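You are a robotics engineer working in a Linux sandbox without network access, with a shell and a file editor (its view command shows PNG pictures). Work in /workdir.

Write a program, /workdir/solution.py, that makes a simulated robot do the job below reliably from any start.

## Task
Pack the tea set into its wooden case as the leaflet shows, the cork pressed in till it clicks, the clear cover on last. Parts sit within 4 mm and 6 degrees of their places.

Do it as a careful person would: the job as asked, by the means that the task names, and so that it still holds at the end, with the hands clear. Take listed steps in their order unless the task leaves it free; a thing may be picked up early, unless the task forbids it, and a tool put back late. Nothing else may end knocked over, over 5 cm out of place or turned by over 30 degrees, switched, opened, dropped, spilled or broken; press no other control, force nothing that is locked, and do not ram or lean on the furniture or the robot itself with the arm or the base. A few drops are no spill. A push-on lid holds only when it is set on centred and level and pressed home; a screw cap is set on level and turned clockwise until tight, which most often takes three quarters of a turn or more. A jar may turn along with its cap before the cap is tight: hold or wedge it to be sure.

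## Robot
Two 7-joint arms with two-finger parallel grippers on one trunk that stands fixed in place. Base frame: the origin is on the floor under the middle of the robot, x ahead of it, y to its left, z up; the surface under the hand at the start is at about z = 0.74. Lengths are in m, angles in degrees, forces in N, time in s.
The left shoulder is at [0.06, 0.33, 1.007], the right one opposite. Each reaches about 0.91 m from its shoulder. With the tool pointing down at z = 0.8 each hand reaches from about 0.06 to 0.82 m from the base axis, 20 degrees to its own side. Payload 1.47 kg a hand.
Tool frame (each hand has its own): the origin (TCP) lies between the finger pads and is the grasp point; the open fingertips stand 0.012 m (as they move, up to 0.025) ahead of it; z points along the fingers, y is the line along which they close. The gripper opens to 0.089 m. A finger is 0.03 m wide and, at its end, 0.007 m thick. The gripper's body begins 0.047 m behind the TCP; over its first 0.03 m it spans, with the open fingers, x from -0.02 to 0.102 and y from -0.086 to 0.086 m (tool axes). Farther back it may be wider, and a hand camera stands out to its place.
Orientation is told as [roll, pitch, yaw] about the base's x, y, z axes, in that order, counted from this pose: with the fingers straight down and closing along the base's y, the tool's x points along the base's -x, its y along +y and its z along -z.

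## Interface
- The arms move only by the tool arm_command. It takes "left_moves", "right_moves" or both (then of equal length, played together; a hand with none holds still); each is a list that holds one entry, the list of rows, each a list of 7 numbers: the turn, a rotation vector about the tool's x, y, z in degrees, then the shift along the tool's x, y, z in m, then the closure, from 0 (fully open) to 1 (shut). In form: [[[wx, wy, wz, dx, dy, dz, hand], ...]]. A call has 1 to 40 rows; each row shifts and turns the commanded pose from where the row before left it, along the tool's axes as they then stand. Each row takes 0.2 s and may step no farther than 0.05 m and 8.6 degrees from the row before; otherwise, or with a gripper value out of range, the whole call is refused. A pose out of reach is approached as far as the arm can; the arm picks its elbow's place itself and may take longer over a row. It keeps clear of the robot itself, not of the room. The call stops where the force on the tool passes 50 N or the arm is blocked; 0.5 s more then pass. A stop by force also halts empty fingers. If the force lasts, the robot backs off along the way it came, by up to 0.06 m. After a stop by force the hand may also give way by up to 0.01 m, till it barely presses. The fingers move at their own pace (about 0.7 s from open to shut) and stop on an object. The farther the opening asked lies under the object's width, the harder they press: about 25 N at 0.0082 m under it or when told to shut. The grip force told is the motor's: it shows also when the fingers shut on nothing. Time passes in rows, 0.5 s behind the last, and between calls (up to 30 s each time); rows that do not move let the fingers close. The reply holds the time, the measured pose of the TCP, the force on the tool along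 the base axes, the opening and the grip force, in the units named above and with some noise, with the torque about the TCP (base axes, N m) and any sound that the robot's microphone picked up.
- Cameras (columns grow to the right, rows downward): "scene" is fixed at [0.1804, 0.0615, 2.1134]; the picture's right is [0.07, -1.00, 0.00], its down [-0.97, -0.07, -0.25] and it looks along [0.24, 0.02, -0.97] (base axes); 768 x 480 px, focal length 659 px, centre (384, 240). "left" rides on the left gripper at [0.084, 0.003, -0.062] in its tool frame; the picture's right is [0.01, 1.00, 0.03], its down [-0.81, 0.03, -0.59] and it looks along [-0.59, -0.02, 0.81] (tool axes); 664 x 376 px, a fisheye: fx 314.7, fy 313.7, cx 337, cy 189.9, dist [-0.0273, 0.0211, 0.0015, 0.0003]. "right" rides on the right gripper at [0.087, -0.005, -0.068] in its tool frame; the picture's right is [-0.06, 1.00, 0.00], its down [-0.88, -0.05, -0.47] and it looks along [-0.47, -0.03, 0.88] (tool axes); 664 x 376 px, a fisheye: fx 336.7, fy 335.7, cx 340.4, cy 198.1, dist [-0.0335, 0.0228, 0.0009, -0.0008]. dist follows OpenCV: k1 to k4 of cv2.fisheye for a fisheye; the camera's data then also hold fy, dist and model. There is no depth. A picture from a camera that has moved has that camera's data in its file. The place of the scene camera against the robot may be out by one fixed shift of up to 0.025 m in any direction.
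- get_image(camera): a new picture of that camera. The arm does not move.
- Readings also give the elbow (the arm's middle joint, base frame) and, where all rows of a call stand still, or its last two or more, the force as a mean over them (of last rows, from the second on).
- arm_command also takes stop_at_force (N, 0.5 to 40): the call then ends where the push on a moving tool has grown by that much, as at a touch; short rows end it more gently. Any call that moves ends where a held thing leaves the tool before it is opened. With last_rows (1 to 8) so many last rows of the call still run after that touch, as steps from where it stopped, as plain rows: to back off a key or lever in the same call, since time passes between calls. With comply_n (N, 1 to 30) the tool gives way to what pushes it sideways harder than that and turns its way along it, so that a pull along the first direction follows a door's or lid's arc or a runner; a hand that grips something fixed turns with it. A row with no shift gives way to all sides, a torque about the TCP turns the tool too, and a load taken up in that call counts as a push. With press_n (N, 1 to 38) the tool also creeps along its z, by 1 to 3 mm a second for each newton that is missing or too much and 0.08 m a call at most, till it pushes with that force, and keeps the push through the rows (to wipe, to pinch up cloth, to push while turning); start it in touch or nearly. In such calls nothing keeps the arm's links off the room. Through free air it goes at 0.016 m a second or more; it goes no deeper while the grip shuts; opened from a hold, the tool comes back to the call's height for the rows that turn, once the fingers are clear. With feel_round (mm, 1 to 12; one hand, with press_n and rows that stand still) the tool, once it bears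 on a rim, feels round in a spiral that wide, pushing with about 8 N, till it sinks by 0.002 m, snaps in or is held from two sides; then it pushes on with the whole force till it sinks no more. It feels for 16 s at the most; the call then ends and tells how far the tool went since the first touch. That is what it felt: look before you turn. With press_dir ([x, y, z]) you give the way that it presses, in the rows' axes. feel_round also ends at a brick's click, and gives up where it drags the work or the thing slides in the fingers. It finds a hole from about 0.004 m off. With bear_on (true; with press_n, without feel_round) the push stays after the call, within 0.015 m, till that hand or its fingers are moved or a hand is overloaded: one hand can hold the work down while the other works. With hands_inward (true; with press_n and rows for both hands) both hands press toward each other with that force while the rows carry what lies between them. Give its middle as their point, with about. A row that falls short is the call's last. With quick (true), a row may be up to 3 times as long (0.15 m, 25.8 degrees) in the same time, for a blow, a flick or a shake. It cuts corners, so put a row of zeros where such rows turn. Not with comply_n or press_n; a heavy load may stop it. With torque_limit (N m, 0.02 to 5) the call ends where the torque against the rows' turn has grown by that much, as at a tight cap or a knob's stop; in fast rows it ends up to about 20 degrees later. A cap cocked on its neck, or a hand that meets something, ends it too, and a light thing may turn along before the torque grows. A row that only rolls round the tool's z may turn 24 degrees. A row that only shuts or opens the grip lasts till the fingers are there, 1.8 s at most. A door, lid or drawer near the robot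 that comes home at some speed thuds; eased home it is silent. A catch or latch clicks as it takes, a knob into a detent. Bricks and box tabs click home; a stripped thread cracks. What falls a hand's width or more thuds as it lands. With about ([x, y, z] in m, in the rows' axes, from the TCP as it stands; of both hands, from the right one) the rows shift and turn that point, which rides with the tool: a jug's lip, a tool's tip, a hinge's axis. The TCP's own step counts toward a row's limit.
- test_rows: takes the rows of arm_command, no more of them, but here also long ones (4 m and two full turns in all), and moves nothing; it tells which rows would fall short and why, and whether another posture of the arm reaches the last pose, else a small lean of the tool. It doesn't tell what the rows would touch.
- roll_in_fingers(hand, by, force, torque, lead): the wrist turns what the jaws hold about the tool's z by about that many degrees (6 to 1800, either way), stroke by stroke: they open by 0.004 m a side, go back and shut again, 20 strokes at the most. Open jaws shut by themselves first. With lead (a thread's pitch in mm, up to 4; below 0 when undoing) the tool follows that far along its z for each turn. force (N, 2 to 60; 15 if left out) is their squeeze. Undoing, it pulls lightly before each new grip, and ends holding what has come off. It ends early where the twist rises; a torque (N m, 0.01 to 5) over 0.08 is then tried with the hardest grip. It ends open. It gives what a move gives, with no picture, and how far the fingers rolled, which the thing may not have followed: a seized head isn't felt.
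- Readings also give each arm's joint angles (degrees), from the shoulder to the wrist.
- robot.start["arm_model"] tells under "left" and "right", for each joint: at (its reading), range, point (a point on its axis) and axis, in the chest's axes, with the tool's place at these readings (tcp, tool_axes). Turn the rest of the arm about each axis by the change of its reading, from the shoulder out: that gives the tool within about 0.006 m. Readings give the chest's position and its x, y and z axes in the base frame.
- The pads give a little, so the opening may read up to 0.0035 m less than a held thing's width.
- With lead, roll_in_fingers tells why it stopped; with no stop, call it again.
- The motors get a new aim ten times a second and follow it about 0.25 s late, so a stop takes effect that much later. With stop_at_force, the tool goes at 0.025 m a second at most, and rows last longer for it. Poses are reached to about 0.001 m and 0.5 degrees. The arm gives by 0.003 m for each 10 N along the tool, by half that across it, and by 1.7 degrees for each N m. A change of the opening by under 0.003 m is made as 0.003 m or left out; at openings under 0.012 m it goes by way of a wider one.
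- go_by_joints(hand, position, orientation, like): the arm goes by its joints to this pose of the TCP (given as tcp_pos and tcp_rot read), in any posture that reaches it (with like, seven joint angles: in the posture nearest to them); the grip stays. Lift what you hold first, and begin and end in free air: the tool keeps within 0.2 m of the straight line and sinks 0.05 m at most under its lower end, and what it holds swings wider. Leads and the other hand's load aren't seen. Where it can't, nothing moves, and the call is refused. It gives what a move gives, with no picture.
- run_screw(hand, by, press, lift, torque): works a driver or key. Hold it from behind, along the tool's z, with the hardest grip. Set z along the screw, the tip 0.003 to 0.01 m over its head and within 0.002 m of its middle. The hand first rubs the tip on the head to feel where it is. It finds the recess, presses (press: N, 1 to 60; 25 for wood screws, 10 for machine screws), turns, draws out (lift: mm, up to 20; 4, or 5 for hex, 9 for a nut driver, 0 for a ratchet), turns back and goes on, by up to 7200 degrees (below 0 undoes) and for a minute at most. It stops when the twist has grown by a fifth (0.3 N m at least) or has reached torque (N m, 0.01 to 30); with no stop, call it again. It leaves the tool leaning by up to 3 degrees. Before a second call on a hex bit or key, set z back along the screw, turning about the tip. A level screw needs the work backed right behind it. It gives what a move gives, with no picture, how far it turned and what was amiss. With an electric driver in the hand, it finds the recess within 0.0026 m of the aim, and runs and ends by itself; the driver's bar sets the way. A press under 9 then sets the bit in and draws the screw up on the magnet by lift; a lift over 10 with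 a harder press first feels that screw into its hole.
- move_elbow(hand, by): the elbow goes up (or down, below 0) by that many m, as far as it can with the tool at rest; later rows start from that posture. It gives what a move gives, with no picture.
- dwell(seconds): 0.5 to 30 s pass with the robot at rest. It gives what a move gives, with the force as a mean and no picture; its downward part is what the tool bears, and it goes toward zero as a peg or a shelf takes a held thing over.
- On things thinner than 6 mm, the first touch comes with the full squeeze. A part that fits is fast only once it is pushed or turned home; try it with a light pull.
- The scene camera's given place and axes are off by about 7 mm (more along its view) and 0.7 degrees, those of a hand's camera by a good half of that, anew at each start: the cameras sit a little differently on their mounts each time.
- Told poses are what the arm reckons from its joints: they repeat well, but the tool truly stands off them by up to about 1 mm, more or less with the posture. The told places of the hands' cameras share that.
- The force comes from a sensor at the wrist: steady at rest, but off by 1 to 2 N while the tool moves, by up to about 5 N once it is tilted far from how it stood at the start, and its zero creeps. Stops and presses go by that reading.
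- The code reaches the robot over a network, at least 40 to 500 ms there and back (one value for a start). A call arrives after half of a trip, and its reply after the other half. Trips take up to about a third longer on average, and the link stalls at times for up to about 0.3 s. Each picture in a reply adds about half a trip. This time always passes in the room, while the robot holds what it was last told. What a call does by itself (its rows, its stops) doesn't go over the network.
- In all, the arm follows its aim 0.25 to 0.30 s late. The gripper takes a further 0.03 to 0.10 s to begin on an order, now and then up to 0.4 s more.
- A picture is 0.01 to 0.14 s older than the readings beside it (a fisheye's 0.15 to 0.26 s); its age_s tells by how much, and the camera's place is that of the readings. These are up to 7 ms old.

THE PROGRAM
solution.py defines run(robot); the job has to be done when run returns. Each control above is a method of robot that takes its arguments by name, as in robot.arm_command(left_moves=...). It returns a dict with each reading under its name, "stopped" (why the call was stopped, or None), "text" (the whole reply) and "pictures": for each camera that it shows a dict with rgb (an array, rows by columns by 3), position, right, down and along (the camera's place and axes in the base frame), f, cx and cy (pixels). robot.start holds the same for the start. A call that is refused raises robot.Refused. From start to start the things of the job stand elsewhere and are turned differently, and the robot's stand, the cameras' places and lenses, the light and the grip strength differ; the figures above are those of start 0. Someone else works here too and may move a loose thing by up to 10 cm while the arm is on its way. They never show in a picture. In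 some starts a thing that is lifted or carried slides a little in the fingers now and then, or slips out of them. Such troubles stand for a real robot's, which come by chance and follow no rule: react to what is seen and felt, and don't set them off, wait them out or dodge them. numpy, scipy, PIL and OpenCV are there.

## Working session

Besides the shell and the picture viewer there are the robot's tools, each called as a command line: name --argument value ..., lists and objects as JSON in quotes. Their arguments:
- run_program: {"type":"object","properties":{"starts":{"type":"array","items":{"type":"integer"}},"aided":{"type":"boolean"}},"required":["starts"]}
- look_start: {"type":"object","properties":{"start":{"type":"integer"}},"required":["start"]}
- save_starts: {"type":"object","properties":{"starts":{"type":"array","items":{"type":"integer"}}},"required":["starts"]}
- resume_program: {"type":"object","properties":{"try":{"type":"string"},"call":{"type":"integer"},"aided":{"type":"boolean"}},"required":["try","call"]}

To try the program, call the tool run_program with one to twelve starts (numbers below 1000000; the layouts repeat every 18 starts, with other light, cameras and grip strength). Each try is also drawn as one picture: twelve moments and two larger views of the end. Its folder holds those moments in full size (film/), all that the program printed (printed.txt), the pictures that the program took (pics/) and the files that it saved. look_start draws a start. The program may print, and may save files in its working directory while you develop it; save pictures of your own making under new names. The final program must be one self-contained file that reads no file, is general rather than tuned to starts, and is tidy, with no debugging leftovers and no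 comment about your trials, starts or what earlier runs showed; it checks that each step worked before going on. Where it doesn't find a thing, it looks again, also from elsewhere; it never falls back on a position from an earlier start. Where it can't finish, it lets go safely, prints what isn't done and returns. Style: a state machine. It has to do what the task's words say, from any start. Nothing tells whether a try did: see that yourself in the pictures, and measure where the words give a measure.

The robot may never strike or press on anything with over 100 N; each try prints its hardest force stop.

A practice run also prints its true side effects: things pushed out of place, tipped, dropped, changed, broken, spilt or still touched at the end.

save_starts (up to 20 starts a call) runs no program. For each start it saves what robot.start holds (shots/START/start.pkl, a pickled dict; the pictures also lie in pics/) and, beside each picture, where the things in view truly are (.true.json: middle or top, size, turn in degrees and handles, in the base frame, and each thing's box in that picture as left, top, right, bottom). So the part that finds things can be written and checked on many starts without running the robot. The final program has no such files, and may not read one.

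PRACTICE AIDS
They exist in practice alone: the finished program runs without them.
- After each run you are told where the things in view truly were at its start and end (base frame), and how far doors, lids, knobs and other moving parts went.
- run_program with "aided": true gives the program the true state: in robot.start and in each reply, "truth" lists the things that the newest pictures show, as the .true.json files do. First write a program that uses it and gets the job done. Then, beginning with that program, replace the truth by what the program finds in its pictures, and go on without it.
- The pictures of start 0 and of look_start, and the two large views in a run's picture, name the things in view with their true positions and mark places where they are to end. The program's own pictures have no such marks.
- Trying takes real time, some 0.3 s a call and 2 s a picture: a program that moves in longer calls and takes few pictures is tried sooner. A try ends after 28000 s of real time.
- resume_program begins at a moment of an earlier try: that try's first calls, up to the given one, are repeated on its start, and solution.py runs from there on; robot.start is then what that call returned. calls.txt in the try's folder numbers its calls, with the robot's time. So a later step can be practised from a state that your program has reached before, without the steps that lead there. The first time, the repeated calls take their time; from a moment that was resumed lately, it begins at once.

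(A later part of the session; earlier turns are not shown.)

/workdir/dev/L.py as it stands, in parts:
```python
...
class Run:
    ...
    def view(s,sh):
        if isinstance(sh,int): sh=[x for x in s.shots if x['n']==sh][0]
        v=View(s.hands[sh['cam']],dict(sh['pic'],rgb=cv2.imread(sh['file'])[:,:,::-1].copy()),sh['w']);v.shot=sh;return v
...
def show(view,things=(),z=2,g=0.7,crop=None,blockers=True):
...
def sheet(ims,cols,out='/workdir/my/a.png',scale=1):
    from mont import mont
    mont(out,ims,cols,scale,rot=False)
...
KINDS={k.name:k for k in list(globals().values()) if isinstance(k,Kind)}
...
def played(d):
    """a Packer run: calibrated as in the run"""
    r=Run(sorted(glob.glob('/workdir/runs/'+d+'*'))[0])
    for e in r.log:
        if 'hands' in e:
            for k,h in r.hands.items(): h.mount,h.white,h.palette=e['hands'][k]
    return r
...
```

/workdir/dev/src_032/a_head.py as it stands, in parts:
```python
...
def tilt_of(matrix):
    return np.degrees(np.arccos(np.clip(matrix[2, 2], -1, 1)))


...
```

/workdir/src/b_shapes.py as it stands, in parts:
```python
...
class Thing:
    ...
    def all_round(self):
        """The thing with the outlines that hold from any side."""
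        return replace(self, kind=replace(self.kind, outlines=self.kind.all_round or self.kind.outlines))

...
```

run_program --starts '[89,94,95,96,97,98,99,100,101,102,103,104]'

```text
start 89: the program ran to its end; ended at 306 s after 109 calls; force stops 0; side effects: none; picture: runs/034_start89/film.png
truly, at the start (base frame, m): long divider middle [0.487, 0.163, 0.767], turned -104.0 degrees; short divider middle [0.423, 0.175, 0.767], turned 71.0 degrees; short divider middle [0.478, 0.163, 0.767], turned 71.0 degrees; small blue cup middle [0.416, 0.275, 0.768], turned -80.0 degrees; small blue cup middle [0.298, -0.174, 0.768], turned 81.0 degrees; small blue cup middle [0.362, 0.072, 0.768], turned -81.0 degrees; white brewing mug middle [0.591, -0.073, 0.77], turned -33.0 degrees; steel infuser middle [0.596, 0.093, 0.767], turned -148.0 degrees; white mug lid middle [0.603, -0.216, 0.763], turned 120.0 degrees; small red caddy middle [0.347, -0.292, 0.772], turned -17.0 degrees; tea frog middle [0.296, 0.178, 0.774], turned -3.0 degrees; clear cover middle [0.607, -0.423, 0.801], turned 76.0 degrees; cork stopper middle [0.51, -0.23, 0.759], turned -163.0 degrees; divider rest middle [0.462, 0.162, 0.755], turned -109.0 degrees; tea set case middle [0.468, -0.073, 0.763], turned -91.0 degrees; leaflet middle [0.786, -0.109, 0.881], turned -92.0 degrees
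truly, at the end (base frame, m): long divider middle [0.484, 0.163, 0.763], turned -109.0 degrees; short divider middle [0.423, 0.175, 0.767], turned 71.0 degrees; short divider middle [0.474, 0.164, 0.763], turned 68.0 degrees; small blue cup middle [0.416, 0.275, 0.768], turned -80.0 degrees; small blue cup middle [0.298, -0.174, 0.768], turned 81.0 degrees; small blue cup middle [0.362, 0.072, 0.768], turned -81.0 degrees; white brewing mug middle [0.591, -0.073, 0.77], turned -33.0 degrees; steel infuser middle [0.596, 0.093, 0.767], turned -148.0 degrees; white mug lid middle [0.603, -0.216, 0.763], turned 120.0 degrees; small red caddy middle [0.347, -0.292, 0.772], turned -17.0 degrees; tea frog middle [0.296, 0.178, 0.774], turned -3.0 degrees; clear cover middle [0.607, -0.423, 0.801], turned 76.0 degrees; cork stopper middle [0.51, -0.23, 0.759], turned -163.0 degrees; green mailer left inner wall middle [0.371, -0.716, 0.75], turned to -0.0 degrees (shut 90.0, open 0.0); tea brick middle [0.505, -0.681, 0.757], turned -28.0 degrees; green mailer left wall top middle [0.37, -0.752, 0.75], turned to -0.0 degrees (shut 90.0, open 0.0)
truly, parts that move: green mailer left inner wall turns from 90 (shut) to 0 (open) degrees: -0 at the start, -0 to -0 on the way, -0 at the end; green mailer left wall top turns from 90 (shut) to 0 (open) degrees: -0 at the start, -0 to -0 on the way, -0 at the end
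Setback in carry: the part slipped out of the fingers.
Setback in choose_handover: no hand can bring the long divider to its place.
Setback in choose_handover: no hand can bring the long divider to its place.
Setback in choose_handover: no hand can bring the long divider to its place.
Setback in choose_handover: no hand can bring the long divider to its place.
Setback in choose_handover: no hand can bring the long divider to its place.
Not done: long divider, short divider, short divider, caddy, frog, mug, cork, infuser, lid, cup, cup, cup, cover.

start 94: the program ran to its end; ended at 641 s after 365 calls; force stops 0; side effects: none; picture: runs/034_start94/film.png
truly, at the start (base frame, m): long divider middle [0.408, 0.534, 0.766], turned -62.0 degrees; short divider middle [0.345, 0.496, 0.766], turned 119.0 degrees; short divider middle [0.385, 0.518, 0.766], turned 119.0 degrees; small blue cup middle [0.573, 0.09, 0.767], turned 82.0 degrees; small blue cup middle [0.408, 0.086, 0.767], turned 124.0 degrees; small blue cup middle [0.266, 0.64, 0.767], turned 55.0 degrees; white brewing mug middle [0.495, 0.041, 0.77], turned -60.0 degrees; steel infuser middle [0.263, 0.459, 0.766], turned 142.0 degrees; white mug lid middle [0.321, 0.012, 0.762], turned -35.0 degrees; small red caddy middle [0.347, 0.179, 0.772], turned 27.0 degrees; tea frog middle [0.313, 0.347, 0.774], turned -109.0 degrees; clear cover middle [0.634, -0.128, 0.804], turned 11.0 degrees; cork stopper middle [0.612, 0.334, 0.757], turned 60.0 degrees; tea set case middle [0.473, 0.282, 0.762], turned -74.0 degrees; divider rest middle [0.385, 0.518, 0.753], turned -61.0 degrees; leaflet middle [0.799, 0.258, 0.878], turned -81.0 degrees
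truly, at the end (base frame, m): long divider middle [0.473, 0.285, 0.77], turned -74.0 degrees; short divider middle [0.482, 0.252, 0.77], turned 16.0 degrees; short divider middle [0.463, 0.318, 0.77], turned 16.0 degrees; small blue cup middle [0.42, 0.342, 0.777], turned 108.0 degrees; small blue cup middle [0.458, 0.208, 0.777], turned 140.0 degrees; small blue cup middle [0.439, 0.274, 0.777], turned -4.0 degrees; white brewing mug middle [0.487, 0.361, 0.779], turned -29.0 degrees; white mug lid middle [0.487, 0.36, 0.822], turned 26.0 degrees; small red caddy middle [0.526, 0.226, 0.781], turned 44.0 degrees; tea frog middle [0.506, 0.293, 0.783], turned -74.0 degrees; clear cover middle [0.474, 0.284, 0.814], turned 106.0 degrees; cork stopper middle [0.526, 0.226, 0.81], turned 46.0 degrees; divider rest middle [0.385, 0.519, 0.753], turned -61.0 degrees; green mailer left front ear middle [0.435, -0.484, 0.747], turned to -0.0 degrees (shut 90.0, open 0.0); green mailer front wall middle [0.453, -0.589, 0.747], turned to 0.0 degrees (shut 90.0, open 0.0); green mailer left wall top middle [0.506, -0.418, 0.747], turned to -0.0 degrees (shut 90.0, open 0.0)
truly, parts that move: green mailer left front ear turns from 90 (shut) to 0 (open) degrees: -0 at the start, -0 to -0 on the way, -0 at the end; green mailer front wall turns from 90 (shut) to 0 (open) degrees: 0 at the start, 0 to 0 on the way, 0 at the end; green mailer left inner wall turns from 90 (shut) to 0 (open) degrees: -0 at the start, -0 to -0 on the way, -0 at the end; green mailer left wall top turns from 90 (shut) to 0 (open) degrees: -0 at the start, -0 to -0 on the way, -0 at the end
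Setback in carry: the part slipped out of the fingers.
The tea set is packed.

start 95: the program ran to its end; ended at 879 s after 431 calls; force stops 0; side effects: none; picture: runs/034_start95/film.png
truly, at the start (base frame, m): long divider middle [0.663, 0.336, 0.761], turned -113.0 degrees; short divider middle [0.586, 0.353, 0.761], turned 62.0 degrees; short divider middle [0.617, 0.353, 0.761], turned 68.0 degrees; small blue cup middle [0.774, 0.302, 0.762], turned 46.0 degrees; small blue cup middle [0.37, -0.031, 0.762], turned -17.0 degrees; small blue cup middle [0.447, 0.482, 0.762], turned 154.0 degrees; white brewing mug middle [0.47, -0.12, 0.764], turned -4.0 degrees; steel infuser middle [0.477, 0.368, 0.761], turned 88.0 degrees; white mug lid middle [0.322, -0.175, 0.756], turned -155.0 degrees; small red caddy middle [0.709, 0.098, 0.766], turned -169.0 degrees; tea frog middle [0.353, 0.095, 0.769], turned 173.0 degrees; clear cover middle [0.584, -0.327, 0.8], turned -60.0 degrees; cork stopper middle [0.433, 0.228, 0.751], turned -32.0 degrees; divider rest middle [0.617, 0.353, 0.747], turned -112.0 degrees; tea set case middle [0.563, 0.075, 0.756], turned -72.0 degrees
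truly, at the end (base frame, m): long divider middle [0.563, 0.073, 0.764], turned -72.0 degrees; short divider middle [0.574, 0.039, 0.764], turned 18.0 degrees; short divider middle [0.552, 0.107, 0.764], turned 18.0 degrees; small blue cup middle [0.506, 0.129, 0.772], turned -11.0 degrees; small blue cup middle [0.552, -0.007, 0.772], turned -29.0 degrees; small blue cup middle [0.528, 0.061, 0.772], turned 97.0 degrees; white brewing mug middle [0.575, 0.152, 0.774], turned -61.0 degrees; steel infuser middle [0.575, 0.153, 0.788], turned -28.0 degrees; white mug lid middle [0.576, 0.154, 0.819], turned 164.0 degrees; small red caddy middle [0.62, 0.016, 0.776], turned 179.0 degrees; tea frog middle [0.597, 0.083, 0.778], turned -71.0 degrees; clear cover middle [0.564, 0.072, 0.81], turned -72.0 degrees; cork stopper middle [0.62, 0.016, 0.806], turned -45.0 degrees; green mailer left inner wall middle [0.374, -0.544, 0.741], turned to -0.0 degrees (shut 90.0, open 0.0); green mailer left wall top middle [0.369, -0.58, 0.741], turned to -0.0 degrees (shut 90.0, open 0.0); green mailer left front ear middle [0.28, -0.619, 0.741], turned to -0.0 degrees (shut 90.0, open 0.0)
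truly, parts that move: green mailer left inner wall turns from 90 (shut) to 0 (open) degrees: -0 at the start, -0 to -0 on the way, -0 at the end; green mailer left wall top turns from 90 (shut) to 0 (open) degrees: -0 at the start, -0 to -0 on the way, -0 at the end; green mailer left front ear turns from 90 (shut) to 0 (open) degrees: -0 at the start, -0 to -0 on the way, -0 at the end; green mailer left outer wall turns from 90 (shut) to 0 (open) degrees: -0 at the start, -0 to -0 on the way, -0 at the end; green mailer front wall turns from 90 (shut) to 0 (open) degrees: 0 at the start, 0 to 0 on the way, 0 at the end
Setback in back_off: the cork does not go in.
The tea set is packed.

start 96: the program ran to its end; ended at 698 s after 366 calls; force stops 0; side effects: none; picture: runs/034_start96/film.png
truly, at the start (base frame, m): long divider middle [0.746, 0.252, 0.758], turned -86.0 degrees; short divider middle [0.677, 0.273, 0.758], turned 92.0 degrees; short divider middle [0.724, 0.274, 0.758], turned 93.0 degrees; small blue cup middle [0.409, -0.243, 0.758], turned 113.0 degrees; small blue cup middle [0.394, 0.17, 0.758], turned 17.0 degrees; small blue cup middle [0.56, 0.269, 0.758], turned 21.0 degrees; white brewing mug middle [0.703, 0.112, 0.761], turned -95.0 degrees; steel infuser middle [0.453, 0.289, 0.758], turned -36.0 degrees; white mug lid middle [0.358, -0.038, 0.753], turned 95.0 degrees; small red caddy middle [0.494, 0.399, 0.763], turned -30.0 degrees; tea frog middle [0.371, 0.089, 0.765], turned -166.0 degrees; clear cover middle [0.566, -0.225, 0.795], turned 75.0 degrees; cork stopper middle [0.462, -0.156, 0.748], turned 87.0 degrees; tea set case middle [0.557, 0.035, 0.753], turned -102.0 degrees; divider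 rest middle [0.724, 0.274, 0.744], turned -88.0 degrees
truly, at the end (base frame, m): long divider middle [0.56, 0.035, 0.761], turned 78.0 degrees; short divider middle [0.554, 0.001, 0.761], turned -12.0 degrees; short divider middle [0.567, 0.069, 0.761], turned -12.0 degrees; small blue cup middle [0.514, -0.027, 0.768], turned 131.0 degrees; small blue cup middle [0.525, 0.041, 0.768], turned 6.0 degrees; small blue cup middle [0.54, 0.11, 0.768], turned 9.0 degrees; white brewing mug middle [0.607, 0.097, 0.77], turned -106.0 degrees; steel infuser middle [0.608, 0.096, 0.783], turned -48.0 degrees; white mug lid middle [0.608, 0.096, 0.813], turned 127.0 degrees; small red caddy middle [0.58, -0.04, 0.772], turned -72.0 degrees; tea frog middle [0.596, 0.027, 0.774], turned -102.0 degrees; clear cover middle [0.56, 0.035, 0.805], turned 78.0 degrees; cork stopper middle [0.58, -0.04, 0.801], turned 75.0 degrees; green mailer left inner wall middle [0.339, -0.579, 0.738], turned to -0.0 degrees (shut 90.0, open 0.0); green mailer left wall top middle [0.332, -0.614, 0.738], turned to -0.0 degrees (shut 90.0, open 0.0); green mailer left outer wall middle [0.324, -0.65, 0.738], turned to -0.0 degrees (shut 90.0, open 0.0)
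truly, parts that move: green mailer left inner wall turns from 90 (shut) to 0 (open) degrees: -0 at the start, -0 to -0 on the way, -0 at the end; green mailer left wall top turns from 90 (shut) to 0 (open) degrees: -0 at the start, -0 to -0 on the way, -0 at the end; green mailer left outer wall turns from 90 (shut) to 0 (open) degrees: -0 at the start, -0 to -0 on the way, -0 at the end
Setback in locate: the long divider is not where it was.
Setback in locate: the frog is not where it was.
The tea set is packed.

start 97: the program ran to its end; ended at 909 s after 436 calls; force stops 0; side effects: none; picture: runs/034_start97/film.png
truly, at the start (base frame, m): long divider middle [0.44, 0.641, 0.764], turned -65.0 degrees; short divider middle [0.357, 0.601, 0.764], turned 115.0 degrees; short divider middle [0.398, 0.621, 0.764], turned 115.0 degrees; small blue cup middle [0.639, 0.428, 0.765], turned -69.0 degrees; small blue cup middle [0.337, 0.419, 0.765], turned -57.0 degrees; small blue cup middle [0.505, 0.014, 0.765], turned -118.0 degrees; white brewing mug middle [0.533, -0.088, 0.767], turned -135.0 degrees; steel infuser middle [0.433, -0.085, 0.764], turned 82.0 degrees; white mug lid middle [0.282, 0.613, 0.759], turned -141.0 degrees; small red caddy middle [0.465, 0.14, 0.769], turned -117.0 degrees; tea frog middle [0.371, 0.276, 0.771], turned -87.0 degrees; clear cover middle [0.643, 0.104, 0.801], turned -74.0 degrees; cork stopper middle [0.364, 0.116, 0.754], turned 29.0 degrees; divider rest middle [0.398, 0.621, 0.75], turned -65.0 degrees; tea set case middle [0.51, 0.341, 0.759], turned -72.0 degrees
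truly, at the end (base frame, m): long divider middle [0.511, 0.344, 0.767], turned -72.0 degrees; short divider middle [0.522, 0.311, 0.767], turned 18.0 degrees; short divider middle [0.501, 0.376, 0.767], turned 18.0 degrees; small blue cup middle [0.457, 0.398, 0.774], turned -66.0 degrees; small blue cup middle [0.479, 0.333, 0.774], turned -69.0 degrees; small blue cup middle [0.5, 0.268, 0.774], turned -84.0 degrees; white brewing mug middle [0.522, 0.42, 0.776], turned -76.0 degrees; steel infuser middle [0.523, 0.42, 0.789], turned 145.0 degrees; white mug lid middle [0.523, 0.421, 0.819], turned 178.0 degrees; small red caddy middle [0.565, 0.289, 0.778], turned -98.0 degrees; tea frog middle [0.544, 0.354, 0.78], turned -73.0 degrees; clear cover middle [0.511, 0.343, 0.81], turned -72.0 degrees; cork stopper middle [0.565, 0.289, 0.807], turned 63.0 degrees; divider rest middle [0.398, 0.621, 0.75], turned -65.0 degrees; tea set case middle [0.511, 0.344, 0.759], turned -72.0 degrees; green mailer left front ear middle [0.542, -0.468, 0.745], turned to -0.0 degrees (shut 90.0, open 0.0)
truly, parts that move: green mailer left front ear turns from 90 (shut) to 0 (open) degrees: -0 at the start, -0 to -0 on the way, -0 at the end; green mailer left inner wall turns from 90 (shut) to 0 (open) degrees: -0 at the start, -0 to -0 on the way, -0 at the end; green mailer left wall top turns from 90 (shut) to 0 (open) degrees: -0 at the start, -0 to -0 on the way, -0 at the end; green mailer left outer wall turns from 90 (shut) to 0 (open) degrees: -0 at the start, -0 to -0 on the way, -0 at the end
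Setback in carry: the part slipped out of the fingers.
Setback in pick: the fingers met something at the short divider.
Setback in carry: the part slipped out of the fingers.
Setback in locate: the cup is not where it was.
The tea set is packed.

start 98: the program ran to its end; ended at 727 s after 362 calls; force stops 0; side effects: none; picture: runs/034_start98/film.png
truly, at the start (base frame, m): long divider middle [0.516, 0.618, 0.767], turned -77.0 degrees; short divider middle [0.429, 0.598, 0.767], turned 103.0 degrees; short divider middle [0.472, 0.608, 0.767], turned 103.0 degrees; small blue cup middle [0.339, 0.63, 0.768], turned 79.0 degrees; small blue cup middle [0.35, 0.542, 0.768], turned -65.0 degrees; small blue cup middle [0.295, 0.468, 0.768], turned 96.0 degrees; white brewing mug middle [0.362, 0.106, 0.77], turned 74.0 degrees; steel infuser middle [0.288, 0.733, 0.767], turned 84.0 degrees; white mug lid middle [0.445, -0.044, 0.762], turned 26.0 degrees; small red caddy middle [0.4, 0.033, 0.772], turned -49.0 degrees; tea frog middle [0.659, 0.243, 0.774], turned 46.0 degrees; clear cover middle [0.537, 0.137, 0.803], turned -70.0 degrees; cork stopper middle [0.328, 0.317, 0.758], turned 44.0 degrees; tea set case middle [0.455, 0.384, 0.762], turned -73.0 degrees; divider rest middle [0.472, 0.608, 0.754], turned -77.0 degrees; leaflet middle [0.793, 0.365, 0.88], turned -75.0 degrees
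truly, at the end (base frame, m): long divider middle [0.457, 0.386, 0.77], turned -73.0 degrees; short divider middle [0.467, 0.354, 0.77], turned 17.0 degrees; short divider middle [0.448, 0.417, 0.77], turned 17.0 degrees; small blue cup middle [0.407, 0.44, 0.777], turned 51.0 degrees; small blue cup middle [0.445, 0.312, 0.777], turned -107.0 degrees; small blue cup middle [0.425, 0.376, 0.777], turned 67.0 degrees; white brewing mug middle [0.47, 0.458, 0.779], turned 121.0 degrees; steel infuser middle [0.47, 0.459, 0.791], turned 29.0 degrees; white mug lid middle [0.47, 0.458, 0.82], turned 88.0 degrees; small red caddy middle [0.507, 0.332, 0.781], turned -2.0 degrees; tea frog middle [0.489, 0.396, 0.783], turned -72.0 degrees; clear cover middle [0.457, 0.385, 0.812], turned -73.0 degrees; cork stopper middle [0.507, 0.332, 0.808], turned 45.0 degrees; tea set case middle [0.457, 0.386, 0.762], turned -73.0 degrees; green mailer front wall middle [0.495, -0.472, 0.749], turned to 0.0 degrees (shut 90.0, open 0.0); green mailer left front ear middle [0.47, -0.368, 0.749], turned to -0.0 degrees (shut 90.0, open 0.0)
truly, parts that move: green mailer front wall turns from 90 (shut) to 0 (open) degrees: 0 at the start, 0 to 0 on the way, 0 at the end; green mailer left front ear turns from 90 (shut) to 0 (open) degrees: -0 at the start, -0 to -0 on the way, -0 at the end; green mailer left inner wall turns from 90 (shut) to 0 (open) degrees: -0 at the start, -0 to -0 on the way, -0 at the end; green mailer left wall top turns from 90 (shut) to 0 (open) degrees: -0 at the start, -0 to -0 on the way, -0 at the end; green mailer left outer wall turns from 90 (shut) to 0 (open) degrees: -0 at the start, -0 to -0 on the way, -0 at the end
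Setback in carry: the part slipped out of the fingers.
The tea set is packed.

start 99: the program ran to its end; ended at 679 s after 338 calls; force stops 0; side effects: none; picture: runs/034_start99/film.png
truly, at the start (base frame, m): long divider middle [0.661, 0.37, 0.767], turned -106.0 degrees; short divider middle [0.576, 0.393, 0.767], turned -106.0 degrees; short divider middle [0.618, 0.381, 0.767], turned -106.0 degrees; small blue cup middle [0.371, 0.228, 0.767], turned 96.0 degrees; small blue cup middle [0.393, -0.089, 0.767], turned -69.0 degrees; small blue cup middle [0.379, 0.107, 0.767], turned 62.0 degrees; white brewing mug middle [0.345, -0.266, 0.77], turned -166.0 degrees; steel infuser middle [0.419, 0.478, 0.767], turned 125.0 degrees; white mug lid middle [0.385, 0.013, 0.762], turned -157.0 degrees; small red caddy middle [0.686, 0.029, 0.771], turned -116.0 degrees; tea frog middle [0.518, 0.429, 0.774], turned 130.0 degrees; clear cover middle [0.545, -0.177, 0.802], turned 152.0 degrees; cork stopper middle [0.386, 0.367, 0.758], turned -21.0 degrees; divider rest middle [0.618, 0.381, 0.754], turned -106.0 degrees; tea set case middle [0.536, 0.126, 0.762], turned -104.0 degrees
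truly, at the end (base frame, m): long divider middle [0.539, 0.124, 0.77], turned -104.0 degrees; short divider middle [0.53, 0.092, 0.77], turned 165.0 degrees; short divider middle [0.547, 0.156, 0.77], turned 166.0 degrees; small blue cup middle [0.507, 0.132, 0.776], turned 96.0 degrees; small blue cup middle [0.523, 0.195, 0.776], turned -24.0 degrees; small blue cup middle [0.49, 0.069, 0.776], turned 62.0 degrees; white brewing mug middle [0.587, 0.179, 0.778], turned -121.0 degrees; steel infuser middle [0.586, 0.179, 0.791], turned 81.0 degrees; white mug lid middle [0.587, 0.179, 0.819], turned -122.0 degrees; small red caddy middle [0.553, 0.052, 0.78], turned -115.0 degrees; tea frog middle [0.57, 0.116, 0.782], turned -104.0 degrees; clear cover middle [0.538, 0.125, 0.811], turned -104.0 degrees; cork stopper middle [0.553, 0.052, 0.808], turned -44.0 degrees; green mailer left inner wall middle [0.355, -0.5, 0.749], turned to -0.0 degrees (shut 90.0, open 0.0); green mailer left wall top middle [0.349, -0.536, 0.749], turned to -0.0 degrees (shut 90.0, open 0.0); green mailer left outer wall middle [0.343, -0.572, 0.749], turned to -0.0 degrees (shut 90.0, open 0.0)
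truly, parts that move: green mailer left inner wall turns from 90 (shut) to 0 (open) degrees: -0 at the start, -0 to -0 on the way, -0 at the end; green mailer left wall top turns from 90 (shut) to 0 (open) degrees: -0 at the start, -0 to -0 on the way, -0 at the end; green mailer left outer wall turns from 90 (shut) to 0 (open) degrees: -0 at the start, -0 to -0 on the way, -0 at the end
The tea set is packed.

start 100: the program ran to its end; ended at 714 s after 346 calls; force stops 0; side effects: none; picture: runs/034_start100/film.png
truly, at the start (base frame, m): long divider middle [0.735, 0.355, 0.769], turned -73.0 degrees; short divider middle [0.642, 0.327, 0.769], turned -73.0 degrees; short divider middle [0.688, 0.341, 0.769], turned 107.0 degrees; small blue cup middle [0.329, -0.233, 0.77], turned -35.0 degrees; small blue cup middle [0.502, 0.318, 0.77], turned 68.0 degrees; small blue cup middle [0.553, 0.488, 0.77], turned 174.0 degrees; white brewing mug middle [0.458, 0.382, 0.772], turned 128.0 degrees; steel infuser middle [0.706, -0.01, 0.769], turned 160.0 degrees; white mug lid middle [0.45, 0.25, 0.764], turned -109.0 degrees; small red caddy middle [0.38, 0.025, 0.775], turned 130.0 degrees; tea frog middle [0.407, 0.121, 0.777], turned -56.0 degrees; clear cover middle [0.538, -0.238, 0.809], turned 83.0 degrees; cork stopper middle [0.386, -0.115, 0.759], turned -155.0 degrees; tea set case middle [0.562, 0.097, 0.764], turned -107.0 degrees
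truly, at the end (base frame, m): long divider middle [0.567, 0.098, 0.772], turned -106.0 degrees; short divider middle [0.557, 0.063, 0.772], turned 164.0 degrees; short divider middle [0.577, 0.133, 0.772], turned -16.0 degrees; small blue cup middle [0.553, 0.178, 0.78], turned 9.0 degrees; small blue cup middle [0.531, 0.108, 0.78], turned 51.0 degrees; small blue cup middle [0.511, 0.038, 0.78], turned 127.0 degrees; white brewing mug middle [0.621, 0.157, 0.782], turned 96.0 degrees; steel infuser middle [0.622, 0.157, 0.796], turned 175.0 degrees; white mug lid middle [0.622, 0.158, 0.827], turned -110.0 degrees; small red caddy middle [0.581, 0.018, 0.784], turned 143.0 degrees; tea frog middle [0.601, 0.088, 0.787], turned -107.0 degrees; clear cover middle [0.567, 0.098, 0.818], turned 74.0 degrees; cork stopper middle [0.581, 0.018, 0.815], turned -157.0 degrees; green mailer left inner wall middle [0.348, -0.513, 0.749], turned to -0.0 degrees (shut 90.0, open 0.0); green mailer left wall top middle [0.34, -0.548, 0.749], turned to -0.0 degrees (shut 90.0, open 0.0); green mailer left outer wall middle [0.332, -0.584, 0.749], turned to -0.0 degrees (shut 90.0, open 0.0)
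truly, parts that move: green mailer left inner wall turns from 90 (shut) to 0 (open) degrees: -0 at the start, -0 to -0 on the way, -0 at the end; green mailer left wall top turns from 90 (shut) to 0 (open) degrees: -0 at the start, -0 to -0 on the way, -0 at the end; green mailer left outer wall turns from 90 (shut) to 0 (open) degrees: -0 at the start, -0 to -0 on the way, -0 at the end
The tea set is packed.

start 101: the program ran to its end; ended at 697 s after 326 calls; force stops 0; side effects: none; picture: runs/034_start101/film.png
truly, at the start (base frame, m): long divider middle [0.514, 0.51, 0.765], turned -94.0 degrees; short divider middle [0.449, 0.515, 0.765], turned -100.0 degrees; short divider middle [0.492, 0.508, 0.765], turned 80.0 degrees; small blue cup middle [0.352, 0.385, 0.766], turned 168.0 degrees; small blue cup middle [0.329, 0.539, 0.766], turned 174.0 degrees; small blue cup middle [0.322, -0.035, 0.766], turned -44.0 degrees; white brewing mug middle [0.307, 0.111, 0.768], turned -161.0 degrees; steel infuser middle [0.305, 0.208, 0.765], turned 117.0 degrees; white mug lid middle [0.323, -0.124, 0.761], turned -77.0 degrees; small red caddy middle [0.293, 0.348, 0.77], turned 71.0 degrees; tea frog middle [0.238, 0.612, 0.772], turned -1.0 degrees; clear cover middle [0.539, -0.026, 0.801], turned 80.0 degrees; cork stopper middle [0.399, -0.117, 0.757], turned 109.0 degrees; tea set case middle [0.475, 0.236, 0.761], turned -74.0 degrees; divider rest middle [0.492, 0.508, 0.753], turned -100.0 degrees; leaflet middle [0.759, 0.226, 0.879], turned -73.0 degrees
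truly, at the end (base frame, m): long divider middle [0.476, 0.235, 0.768], turned -74.0 degrees; short divider middle [0.485, 0.204, 0.768], turned -164.0 degrees; short divider middle [0.467, 0.267, 0.768], turned 16.0 degrees; small blue cup middle [0.444, 0.227, 0.775], turned 139.0 degrees; small blue cup middle [0.462, 0.164, 0.775], turned 115.0 degrees; small blue cup middle [0.425, 0.289, 0.775], turned 1.0 degrees; white brewing mug middle [0.489, 0.306, 0.777], turned -115.0 degrees; steel infuser middle [0.489, 0.308, 0.79], turned 135.0 degrees; white mug lid middle [0.488, 0.308, 0.818], turned -16.0 degrees; small red caddy middle [0.527, 0.182, 0.779], turned 43.0 degrees; tea frog middle [0.507, 0.245, 0.781], turned -74.0 degrees; clear cover middle [0.476, 0.235, 0.81], turned 106.0 degrees; cork stopper middle [0.527, 0.182, 0.807], turned 140.0 degrees; green mailer left front ear middle [0.416, -0.511, 0.747], turned to -0.0 degrees (shut 90.0, open 0.0); divider rest middle [0.492, 0.508, 0.753], turned -100.0 degrees; green mailer left wall top middle [0.491, -0.448, 0.747], turned to -0.0 degrees (shut 90.0, open 0.0)
truly, parts that move: green mailer left front ear turns from 90 (shut) to 0 (open) degrees: -0 at the start, -0 to -0 on the way, -0 at the end; green mailer left wall top turns from 90 (shut) to 0 (open) degrees: -0 at the start, -0 to -0 on the way, -0 at the end; green mailer left inner wall turns from 90 (shut) to 0 (open) degrees: -0 at the start, -0 to -0 on the way, -0 at the end
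The tea set is packed.

start 102: the program ran to its end; ended at 779 s after 391 calls; force stops 0; side effects: none; picture: runs/034_start102/film.png
truly, at the start (base frame, m): long divider middle [0.742, 0.477, 0.766], turned -89.0 degrees; short divider middle [0.642, 0.479, 0.767], turned 90.0 degrees; short divider middle [0.685, 0.479, 0.767], turned 90.0 degrees; small blue cup middle [0.416, 0.231, 0.767], turned -131.0 degrees; small blue cup middle [0.511, 0.01, 0.767], turned 68.0 degrees; small blue cup middle [0.441, 0.051, 0.767], turned 98.0 degrees; white brewing mug middle [0.73, 0.244, 0.769], turned -71.0 degrees; steel infuser middle [0.507, 0.491, 0.767], turned 10.0 degrees; white mug lid middle [0.421, -0.084, 0.762], turned 133.0 degrees; small red caddy middle [0.519, -0.123, 0.771], turned -70.0 degrees; tea frog middle [0.439, 0.549, 0.773], turned 152.0 degrees; clear cover middle [0.676, -0.04, 0.802], turned -99.0 degrees; cork stopper middle [0.435, 0.412, 0.758], turned -48.0 degrees; tea set case middle [0.586, 0.223, 0.762], turned -76.0 degrees
truly, at the end (base frame, m): long divider middle [0.589, 0.222, 0.769], turned -76.0 degrees; short divider middle [0.597, 0.19, 0.769], turned 14.0 degrees; short divider middle [0.581, 0.253, 0.769], turned 14.0 degrees; small blue cup middle [0.557, 0.214, 0.776], turned -132.0 degrees; small blue cup middle [0.542, 0.278, 0.776], turned 96.0 degrees; small blue cup middle [0.572, 0.152, 0.776], turned 111.0 degrees; white brewing mug middle [0.605, 0.292, 0.778], turned -72.0 degrees; steel infuser middle [0.605, 0.293, 0.79], turned -21.0 degrees; white mug lid middle [0.605, 0.292, 0.818], turned 177.0 degrees; small red caddy middle [0.635, 0.167, 0.78], turned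 -42.0 degrees; tea frog middle [0.62, 0.23, 0.782], turned -76.0 degrees; clear cover middle [0.588, 0.222, 0.81], turned -76.0 degrees; cork stopper middle [0.635, 0.167, 0.807], turned -79.0 degrees; green mailer left front ear middle [0.494, -0.516, 0.749], turned to -0.0 degrees (shut 90.0, open 0.0); green mailer front wall middle [0.504, -0.623, 0.749], turned to 0.0 degrees (shut 90.0, open 0.0); green mailer left wall top middle [0.571, -0.456, 0.749], turned to -0.0 degrees (shut 90.0, open 0.0)
truly, parts that move: green mailer left front ear turns from 90 (shut) to 0 (open) degrees: -0 at the start, -0 to -0 on the way, -0 at the end; green mailer front wall turns from 90 (shut) to 0 (open) degrees: 0 at the start, 0 to 0 on the way, 0 at the end; green mailer left wall top turns from 90 (shut) to 0 (open) degrees: -0 at the start, -0 to -0 on the way, -0 at the end; green mailer left inner wall turns from 90 (shut) to 0 (open) degrees: -0 at the start, -0 to -0 on the way, -0 at the end; green mailer left outer wall turns from 90 (shut) to 0 (open) degrees: -0 at the start, -0 to -0 on the way, -0 at the end
Setback in locate: the long divider is not where it was.
Setback in pick: the part slipped out of the fingers.
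Setback in locate: the cover is not where it was.
The tea set is packed.

start 103: the program ran to its end; ended at 653 s after 359 calls; force stops 0; side effects: none; picture: runs/034_start103/film.png
truly, at the start (base frame, m): long divider middle [0.663, 0.427, 0.756], turned -96.0 degrees; short divider middle [0.593, 0.437, 0.756], turned 85.0 degrees; short divider middle [0.617, 0.447, 0.756], turned 83.0 degrees; small blue cup middle [0.486, 0.585, 0.757], turned 20.0 degrees; small blue cup middle [0.331, 0.026, 0.757], turned -6.0 degrees; small blue cup middle [0.353, 0.27, 0.757], turned 150.0 degrees; white brewing mug middle [0.328, 0.605, 0.759], turned 163.0 degrees; steel infuser middle [0.315, -0.077, 0.756], turned -120.0 degrees; white mug lid middle [0.36, 0.454, 0.751], turned -171.0 degrees; small red caddy middle [0.333, 0.208, 0.761], turned -113.0 degrees; tea frog middle [0.436, 0.385, 0.763], turned 33.0 degrees; clear cover middle [0.475, -0.062, 0.791], turned -8.0 degrees; cork stopper middle [0.621, 0.199, 0.747], turned 79.0 degrees; tea set case middle [0.487, 0.225, 0.752], turned -117.0 degrees; divider rest middle [0.637, 0.433, 0.743], turned -95.0 degrees; leaflet middle [0.818, 0.121, 0.869], turned -98.0 degrees
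truly, at the end (base frame, m): long divider middle [0.491, 0.223, 0.759], turned -117.0 degrees; short divider middle [0.476, 0.194, 0.759], turned -28.0 degrees; short divider middle [0.505, 0.251, 0.759], turned 153.0 degrees; small blue cup middle [0.433, 0.18, 0.765], turned -39.0 degrees; small blue cup middle [0.491, 0.296, 0.765], turned 101.0 degrees; small blue cup middle [0.463, 0.239, 0.765], turned 153.0 degrees; white brewing mug middle [0.55, 0.265, 0.767], turned 121.0 degrees; steel infuser middle [0.55, 0.265, 0.78], turned -12.0 degrees; white mug lid middle [0.549, 0.265, 0.808], turned 162.0 degrees; small red caddy middle [0.491, 0.15, 0.769], turned -110.0 degrees; tea frog middle [0.52, 0.208, 0.771], turned -117.0 degrees; clear cover middle [0.492, 0.223, 0.8], turned 63.0 degrees; cork stopper middle [0.491, 0.15, 0.797], turned 68.0 degrees; green mailer left front ear middle [0.268, -0.489, 0.738], turned to -0.0 degrees (shut 90.0, open 0.0); green mailer left outer wall middle [0.352, -0.481, 0.738], turned to -0.0 degrees (shut 90.0, open 0.0); green mailer left wall top middle [0.355, -0.445, 0.738], turned to -0.0 degrees (shut 90.0, open 0.0)
truly, parts that move: green mailer left front ear turns from 90 (shut) to 0 (open) degrees: -0 at the start, -0 to -0 on the way, -0 at the end; green mailer left outer wall turns from 90 (shut) to 0 (open) degrees: -0 at the start, -0 to -0 on the way, -0 at the end; green mailer left wall top turns from 90 (shut) to 0 (open) degrees: -0 at the start, -0 to -0 on the way, -0 at the end; green mailer left inner wall turns from 90 (shut) to 0 (open) degrees: -0 at the start, -0 to -0 on the way, -0 at the end; green mailer tuck flap turns from 90 (shut) to 0 (open) degrees: -0 at the start, -0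 to -0 on the way, -0 at the end; green mailer left back ear turns from 90 (shut) to 0 (open) degrees: 0 at the start, 0 to 0 on the way, 0 at the end; green mailer back wall turns from 90 (shut) to 0 (open) degrees: -0 at the start, -0 to -0 on the way, -0 at the end; green mailer left lid wing turns from 90 (shut) to 0 (open) degrees: 0 at the start, 0 to 0 on the way, 0 at the end
Setback in locate: the mug is not where it was.
The tea set is packed.

start 104: the program ran to its end; ended at 831 s after 368 calls; force stops 0; side effects: none; picture: runs/034_start104/film.png
truly, at the start (base frame, m): long divider middle [0.774, 0.252, 0.76], turned -99.0 degrees; short divider middle [0.687, 0.269, 0.76], turned 80.0 degrees; short divider middle [0.72, 0.276, 0.76], turned 80.0 degrees; small blue cup middle [0.431, 0.5, 0.761], turned 41.0 degrees; small blue cup middle [0.48, 0.287, 0.761], turned 150.0 degrees; small blue cup middle [0.46, -0.112, 0.761], turned -124.0 degrees; white brewing mug middle [0.414, -0.262, 0.763], turned -105.0 degrees; steel infuser middle [0.427, 0.221, 0.76], turned -76.0 degrees; white mug lid middle [0.579, 0.293, 0.755], turned 23.0 degrees; small red caddy middle [0.352, -0.103, 0.764], turned 118.0 degrees; tea frog middle [0.305, -0.264, 0.766], turned -61.0 degrees; clear cover middle [0.615, -0.182, 0.794], turned 101.0 degrees; cork stopper middle [0.51, 0.424, 0.751], turned 154.0 degrees; tea set case middle [0.563, 0.085, 0.755], turned -41.0 degrees; divider rest middle [0.72, 0.276, 0.747], turned -100.0 degrees; leaflet middle [0.877, 0.024, 0.873], turned -100.0 degrees
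truly, at the end (base frame, m): long divider middle [0.563, 0.083, 0.763], turned -42.0 degrees; short divider middle [0.587, 0.062, 0.763], turned 49.0 degrees; short divider middle [0.539, 0.104, 0.763], turned 49.0 degrees; small blue cup middle [0.542, 0.059, 0.769], turned 4.0 degrees; small blue cup middle [0.59, 0.016, 0.769], turned 122.0 degrees; small blue cup middle [0.495, 0.102, 0.769], turned -106.0 degrees; white brewing mug middle [0.535, 0.149, 0.771], turned -69.0 degrees; steel infuser middle [0.536, 0.148, 0.783], turned -87.0 degrees; white mug lid middle [0.536, 0.148, 0.811], turned 11.0 degrees; small red caddy middle [0.63, 0.064, 0.773], turned 152.0 degrees; tea frog middle [0.583, 0.106, 0.775], turned -41.0 degrees; clear cover middle [0.563, 0.083, 0.803], turned 138.0 degrees; cork stopper middle [0.63, 0.064, 0.8], turned 113.0 degrees; green mailer left inner wall middle [0.385, -0.544, 0.742], turned to -0.0 degrees (shut 90.0, open 0.0); green mailer left wall top middle [0.38, -0.58, 0.742], turned to -0.0 degrees (shut 90.0, open 0.0); green mailer left front ear middle [0.292, -0.621, 0.742], turned to -0.0 degrees (shut 90.0, open 0.0)
truly, parts that move: green mailer left inner wall turns from 90 (shut) to 0 (open) degrees: -0 at the start, -0 to -0 on the way, -0 at the end; green mailer left wall top turns from 90 (shut) to 0 (open) degrees: -0 at the start, -0 to -0 on the way, -0 at the end; green mailer left front ear turns from 90 (shut) to 0 (open) degrees: -0 at the start, -0 to -0 on the way, -0 at the end
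Setback in pick: the part slipped out of the fingers.
Setback in locate: the cup is not where it was.
The tea set is packed.
```

```bash
cd /workdir/dev; python3 lg.py 034_start89 | cut -c1-170 | head -30; python3 - <<'E'
from L import *
r=played('034_start89')
e=[(i,e) for i,e in enumerate(r.log) if e['call']=='note' and e['text']=='check fallen'][0]
V=[r.view(x['n']) for x in r.log[:e[0]] if x['call']=='get_image'][-4:]
T=[Thing(KINDS[a],p,mm) for a,p,mm in e[1]['world']];part=T[e[1]['part']]
print(tilt_of(part.pose),part.pose)
sheet([show(v,[part.all_round()] if k else [],z=2.5,crop=None)[:, :] if False else show(v,[part.all_round()],z=2.5,crop=(760,600)) for k,v in enumerate(V)],2)
E
```

```text
== 034_start89
48 case 0.86 0.923  
48 found 16  
48 plan long divider 28.0  
48 stopover 8.05218343732528 True  
58 grip 4.8 [0.2 -0.2 -0.1]  
60 STOP 6 (left hand): the held thing left the tool; the commanded pose is now the carry  
60 TROUBLE carry the part slipped out of the fingers long divider 
68 target case [-0.1 -0.5 0 0 0 0.1] 0.99 96  
68 gaps 0.054567750306672616 0.5912032757113503  
68 gaps 0.006570962961429895 -0.5912032757113505  
68 FALLEN True 0.84 long divider 
68 check fallen  
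68 plan long divider inf  
68 stopover inf None  
68 TROUBLE choose_handover no hand can bring the long divider to its place long divider 
76 target case [-0.2 0.4 0 0 0 -0.1] 0.98 61  
76 gaps 0.06265364988675556 0.5995588411484981  
76 gaps 0.018482514646239345 -0.599558841148498  
76 FALLEN True 0.83 long divider 
76 check fallen  
76 plan long divider inf  
76 stopover inf None  
76 TROUBLE choose_handover no hand can bring the long divider to its place long divider 
84 target case [0.1 0.3 0 0 0 0.1] 0.99 80  
84 gaps 0.0627355025429496 0.596908836818797  
84 gaps 0.016860147096124038 -0.5969088368187971  
84 FALLEN True 0.84 long divider 
84 check fallen  
84 plan long divider inf  
53.75755713326917 [[-0.321  0.559 -0.764  0.494]
 [-0.947 -0.191  0.258  0.159]
 [-0.002  0.807  0.591  0.758]
 [ 0.     0.     0.     1.   ]]
```

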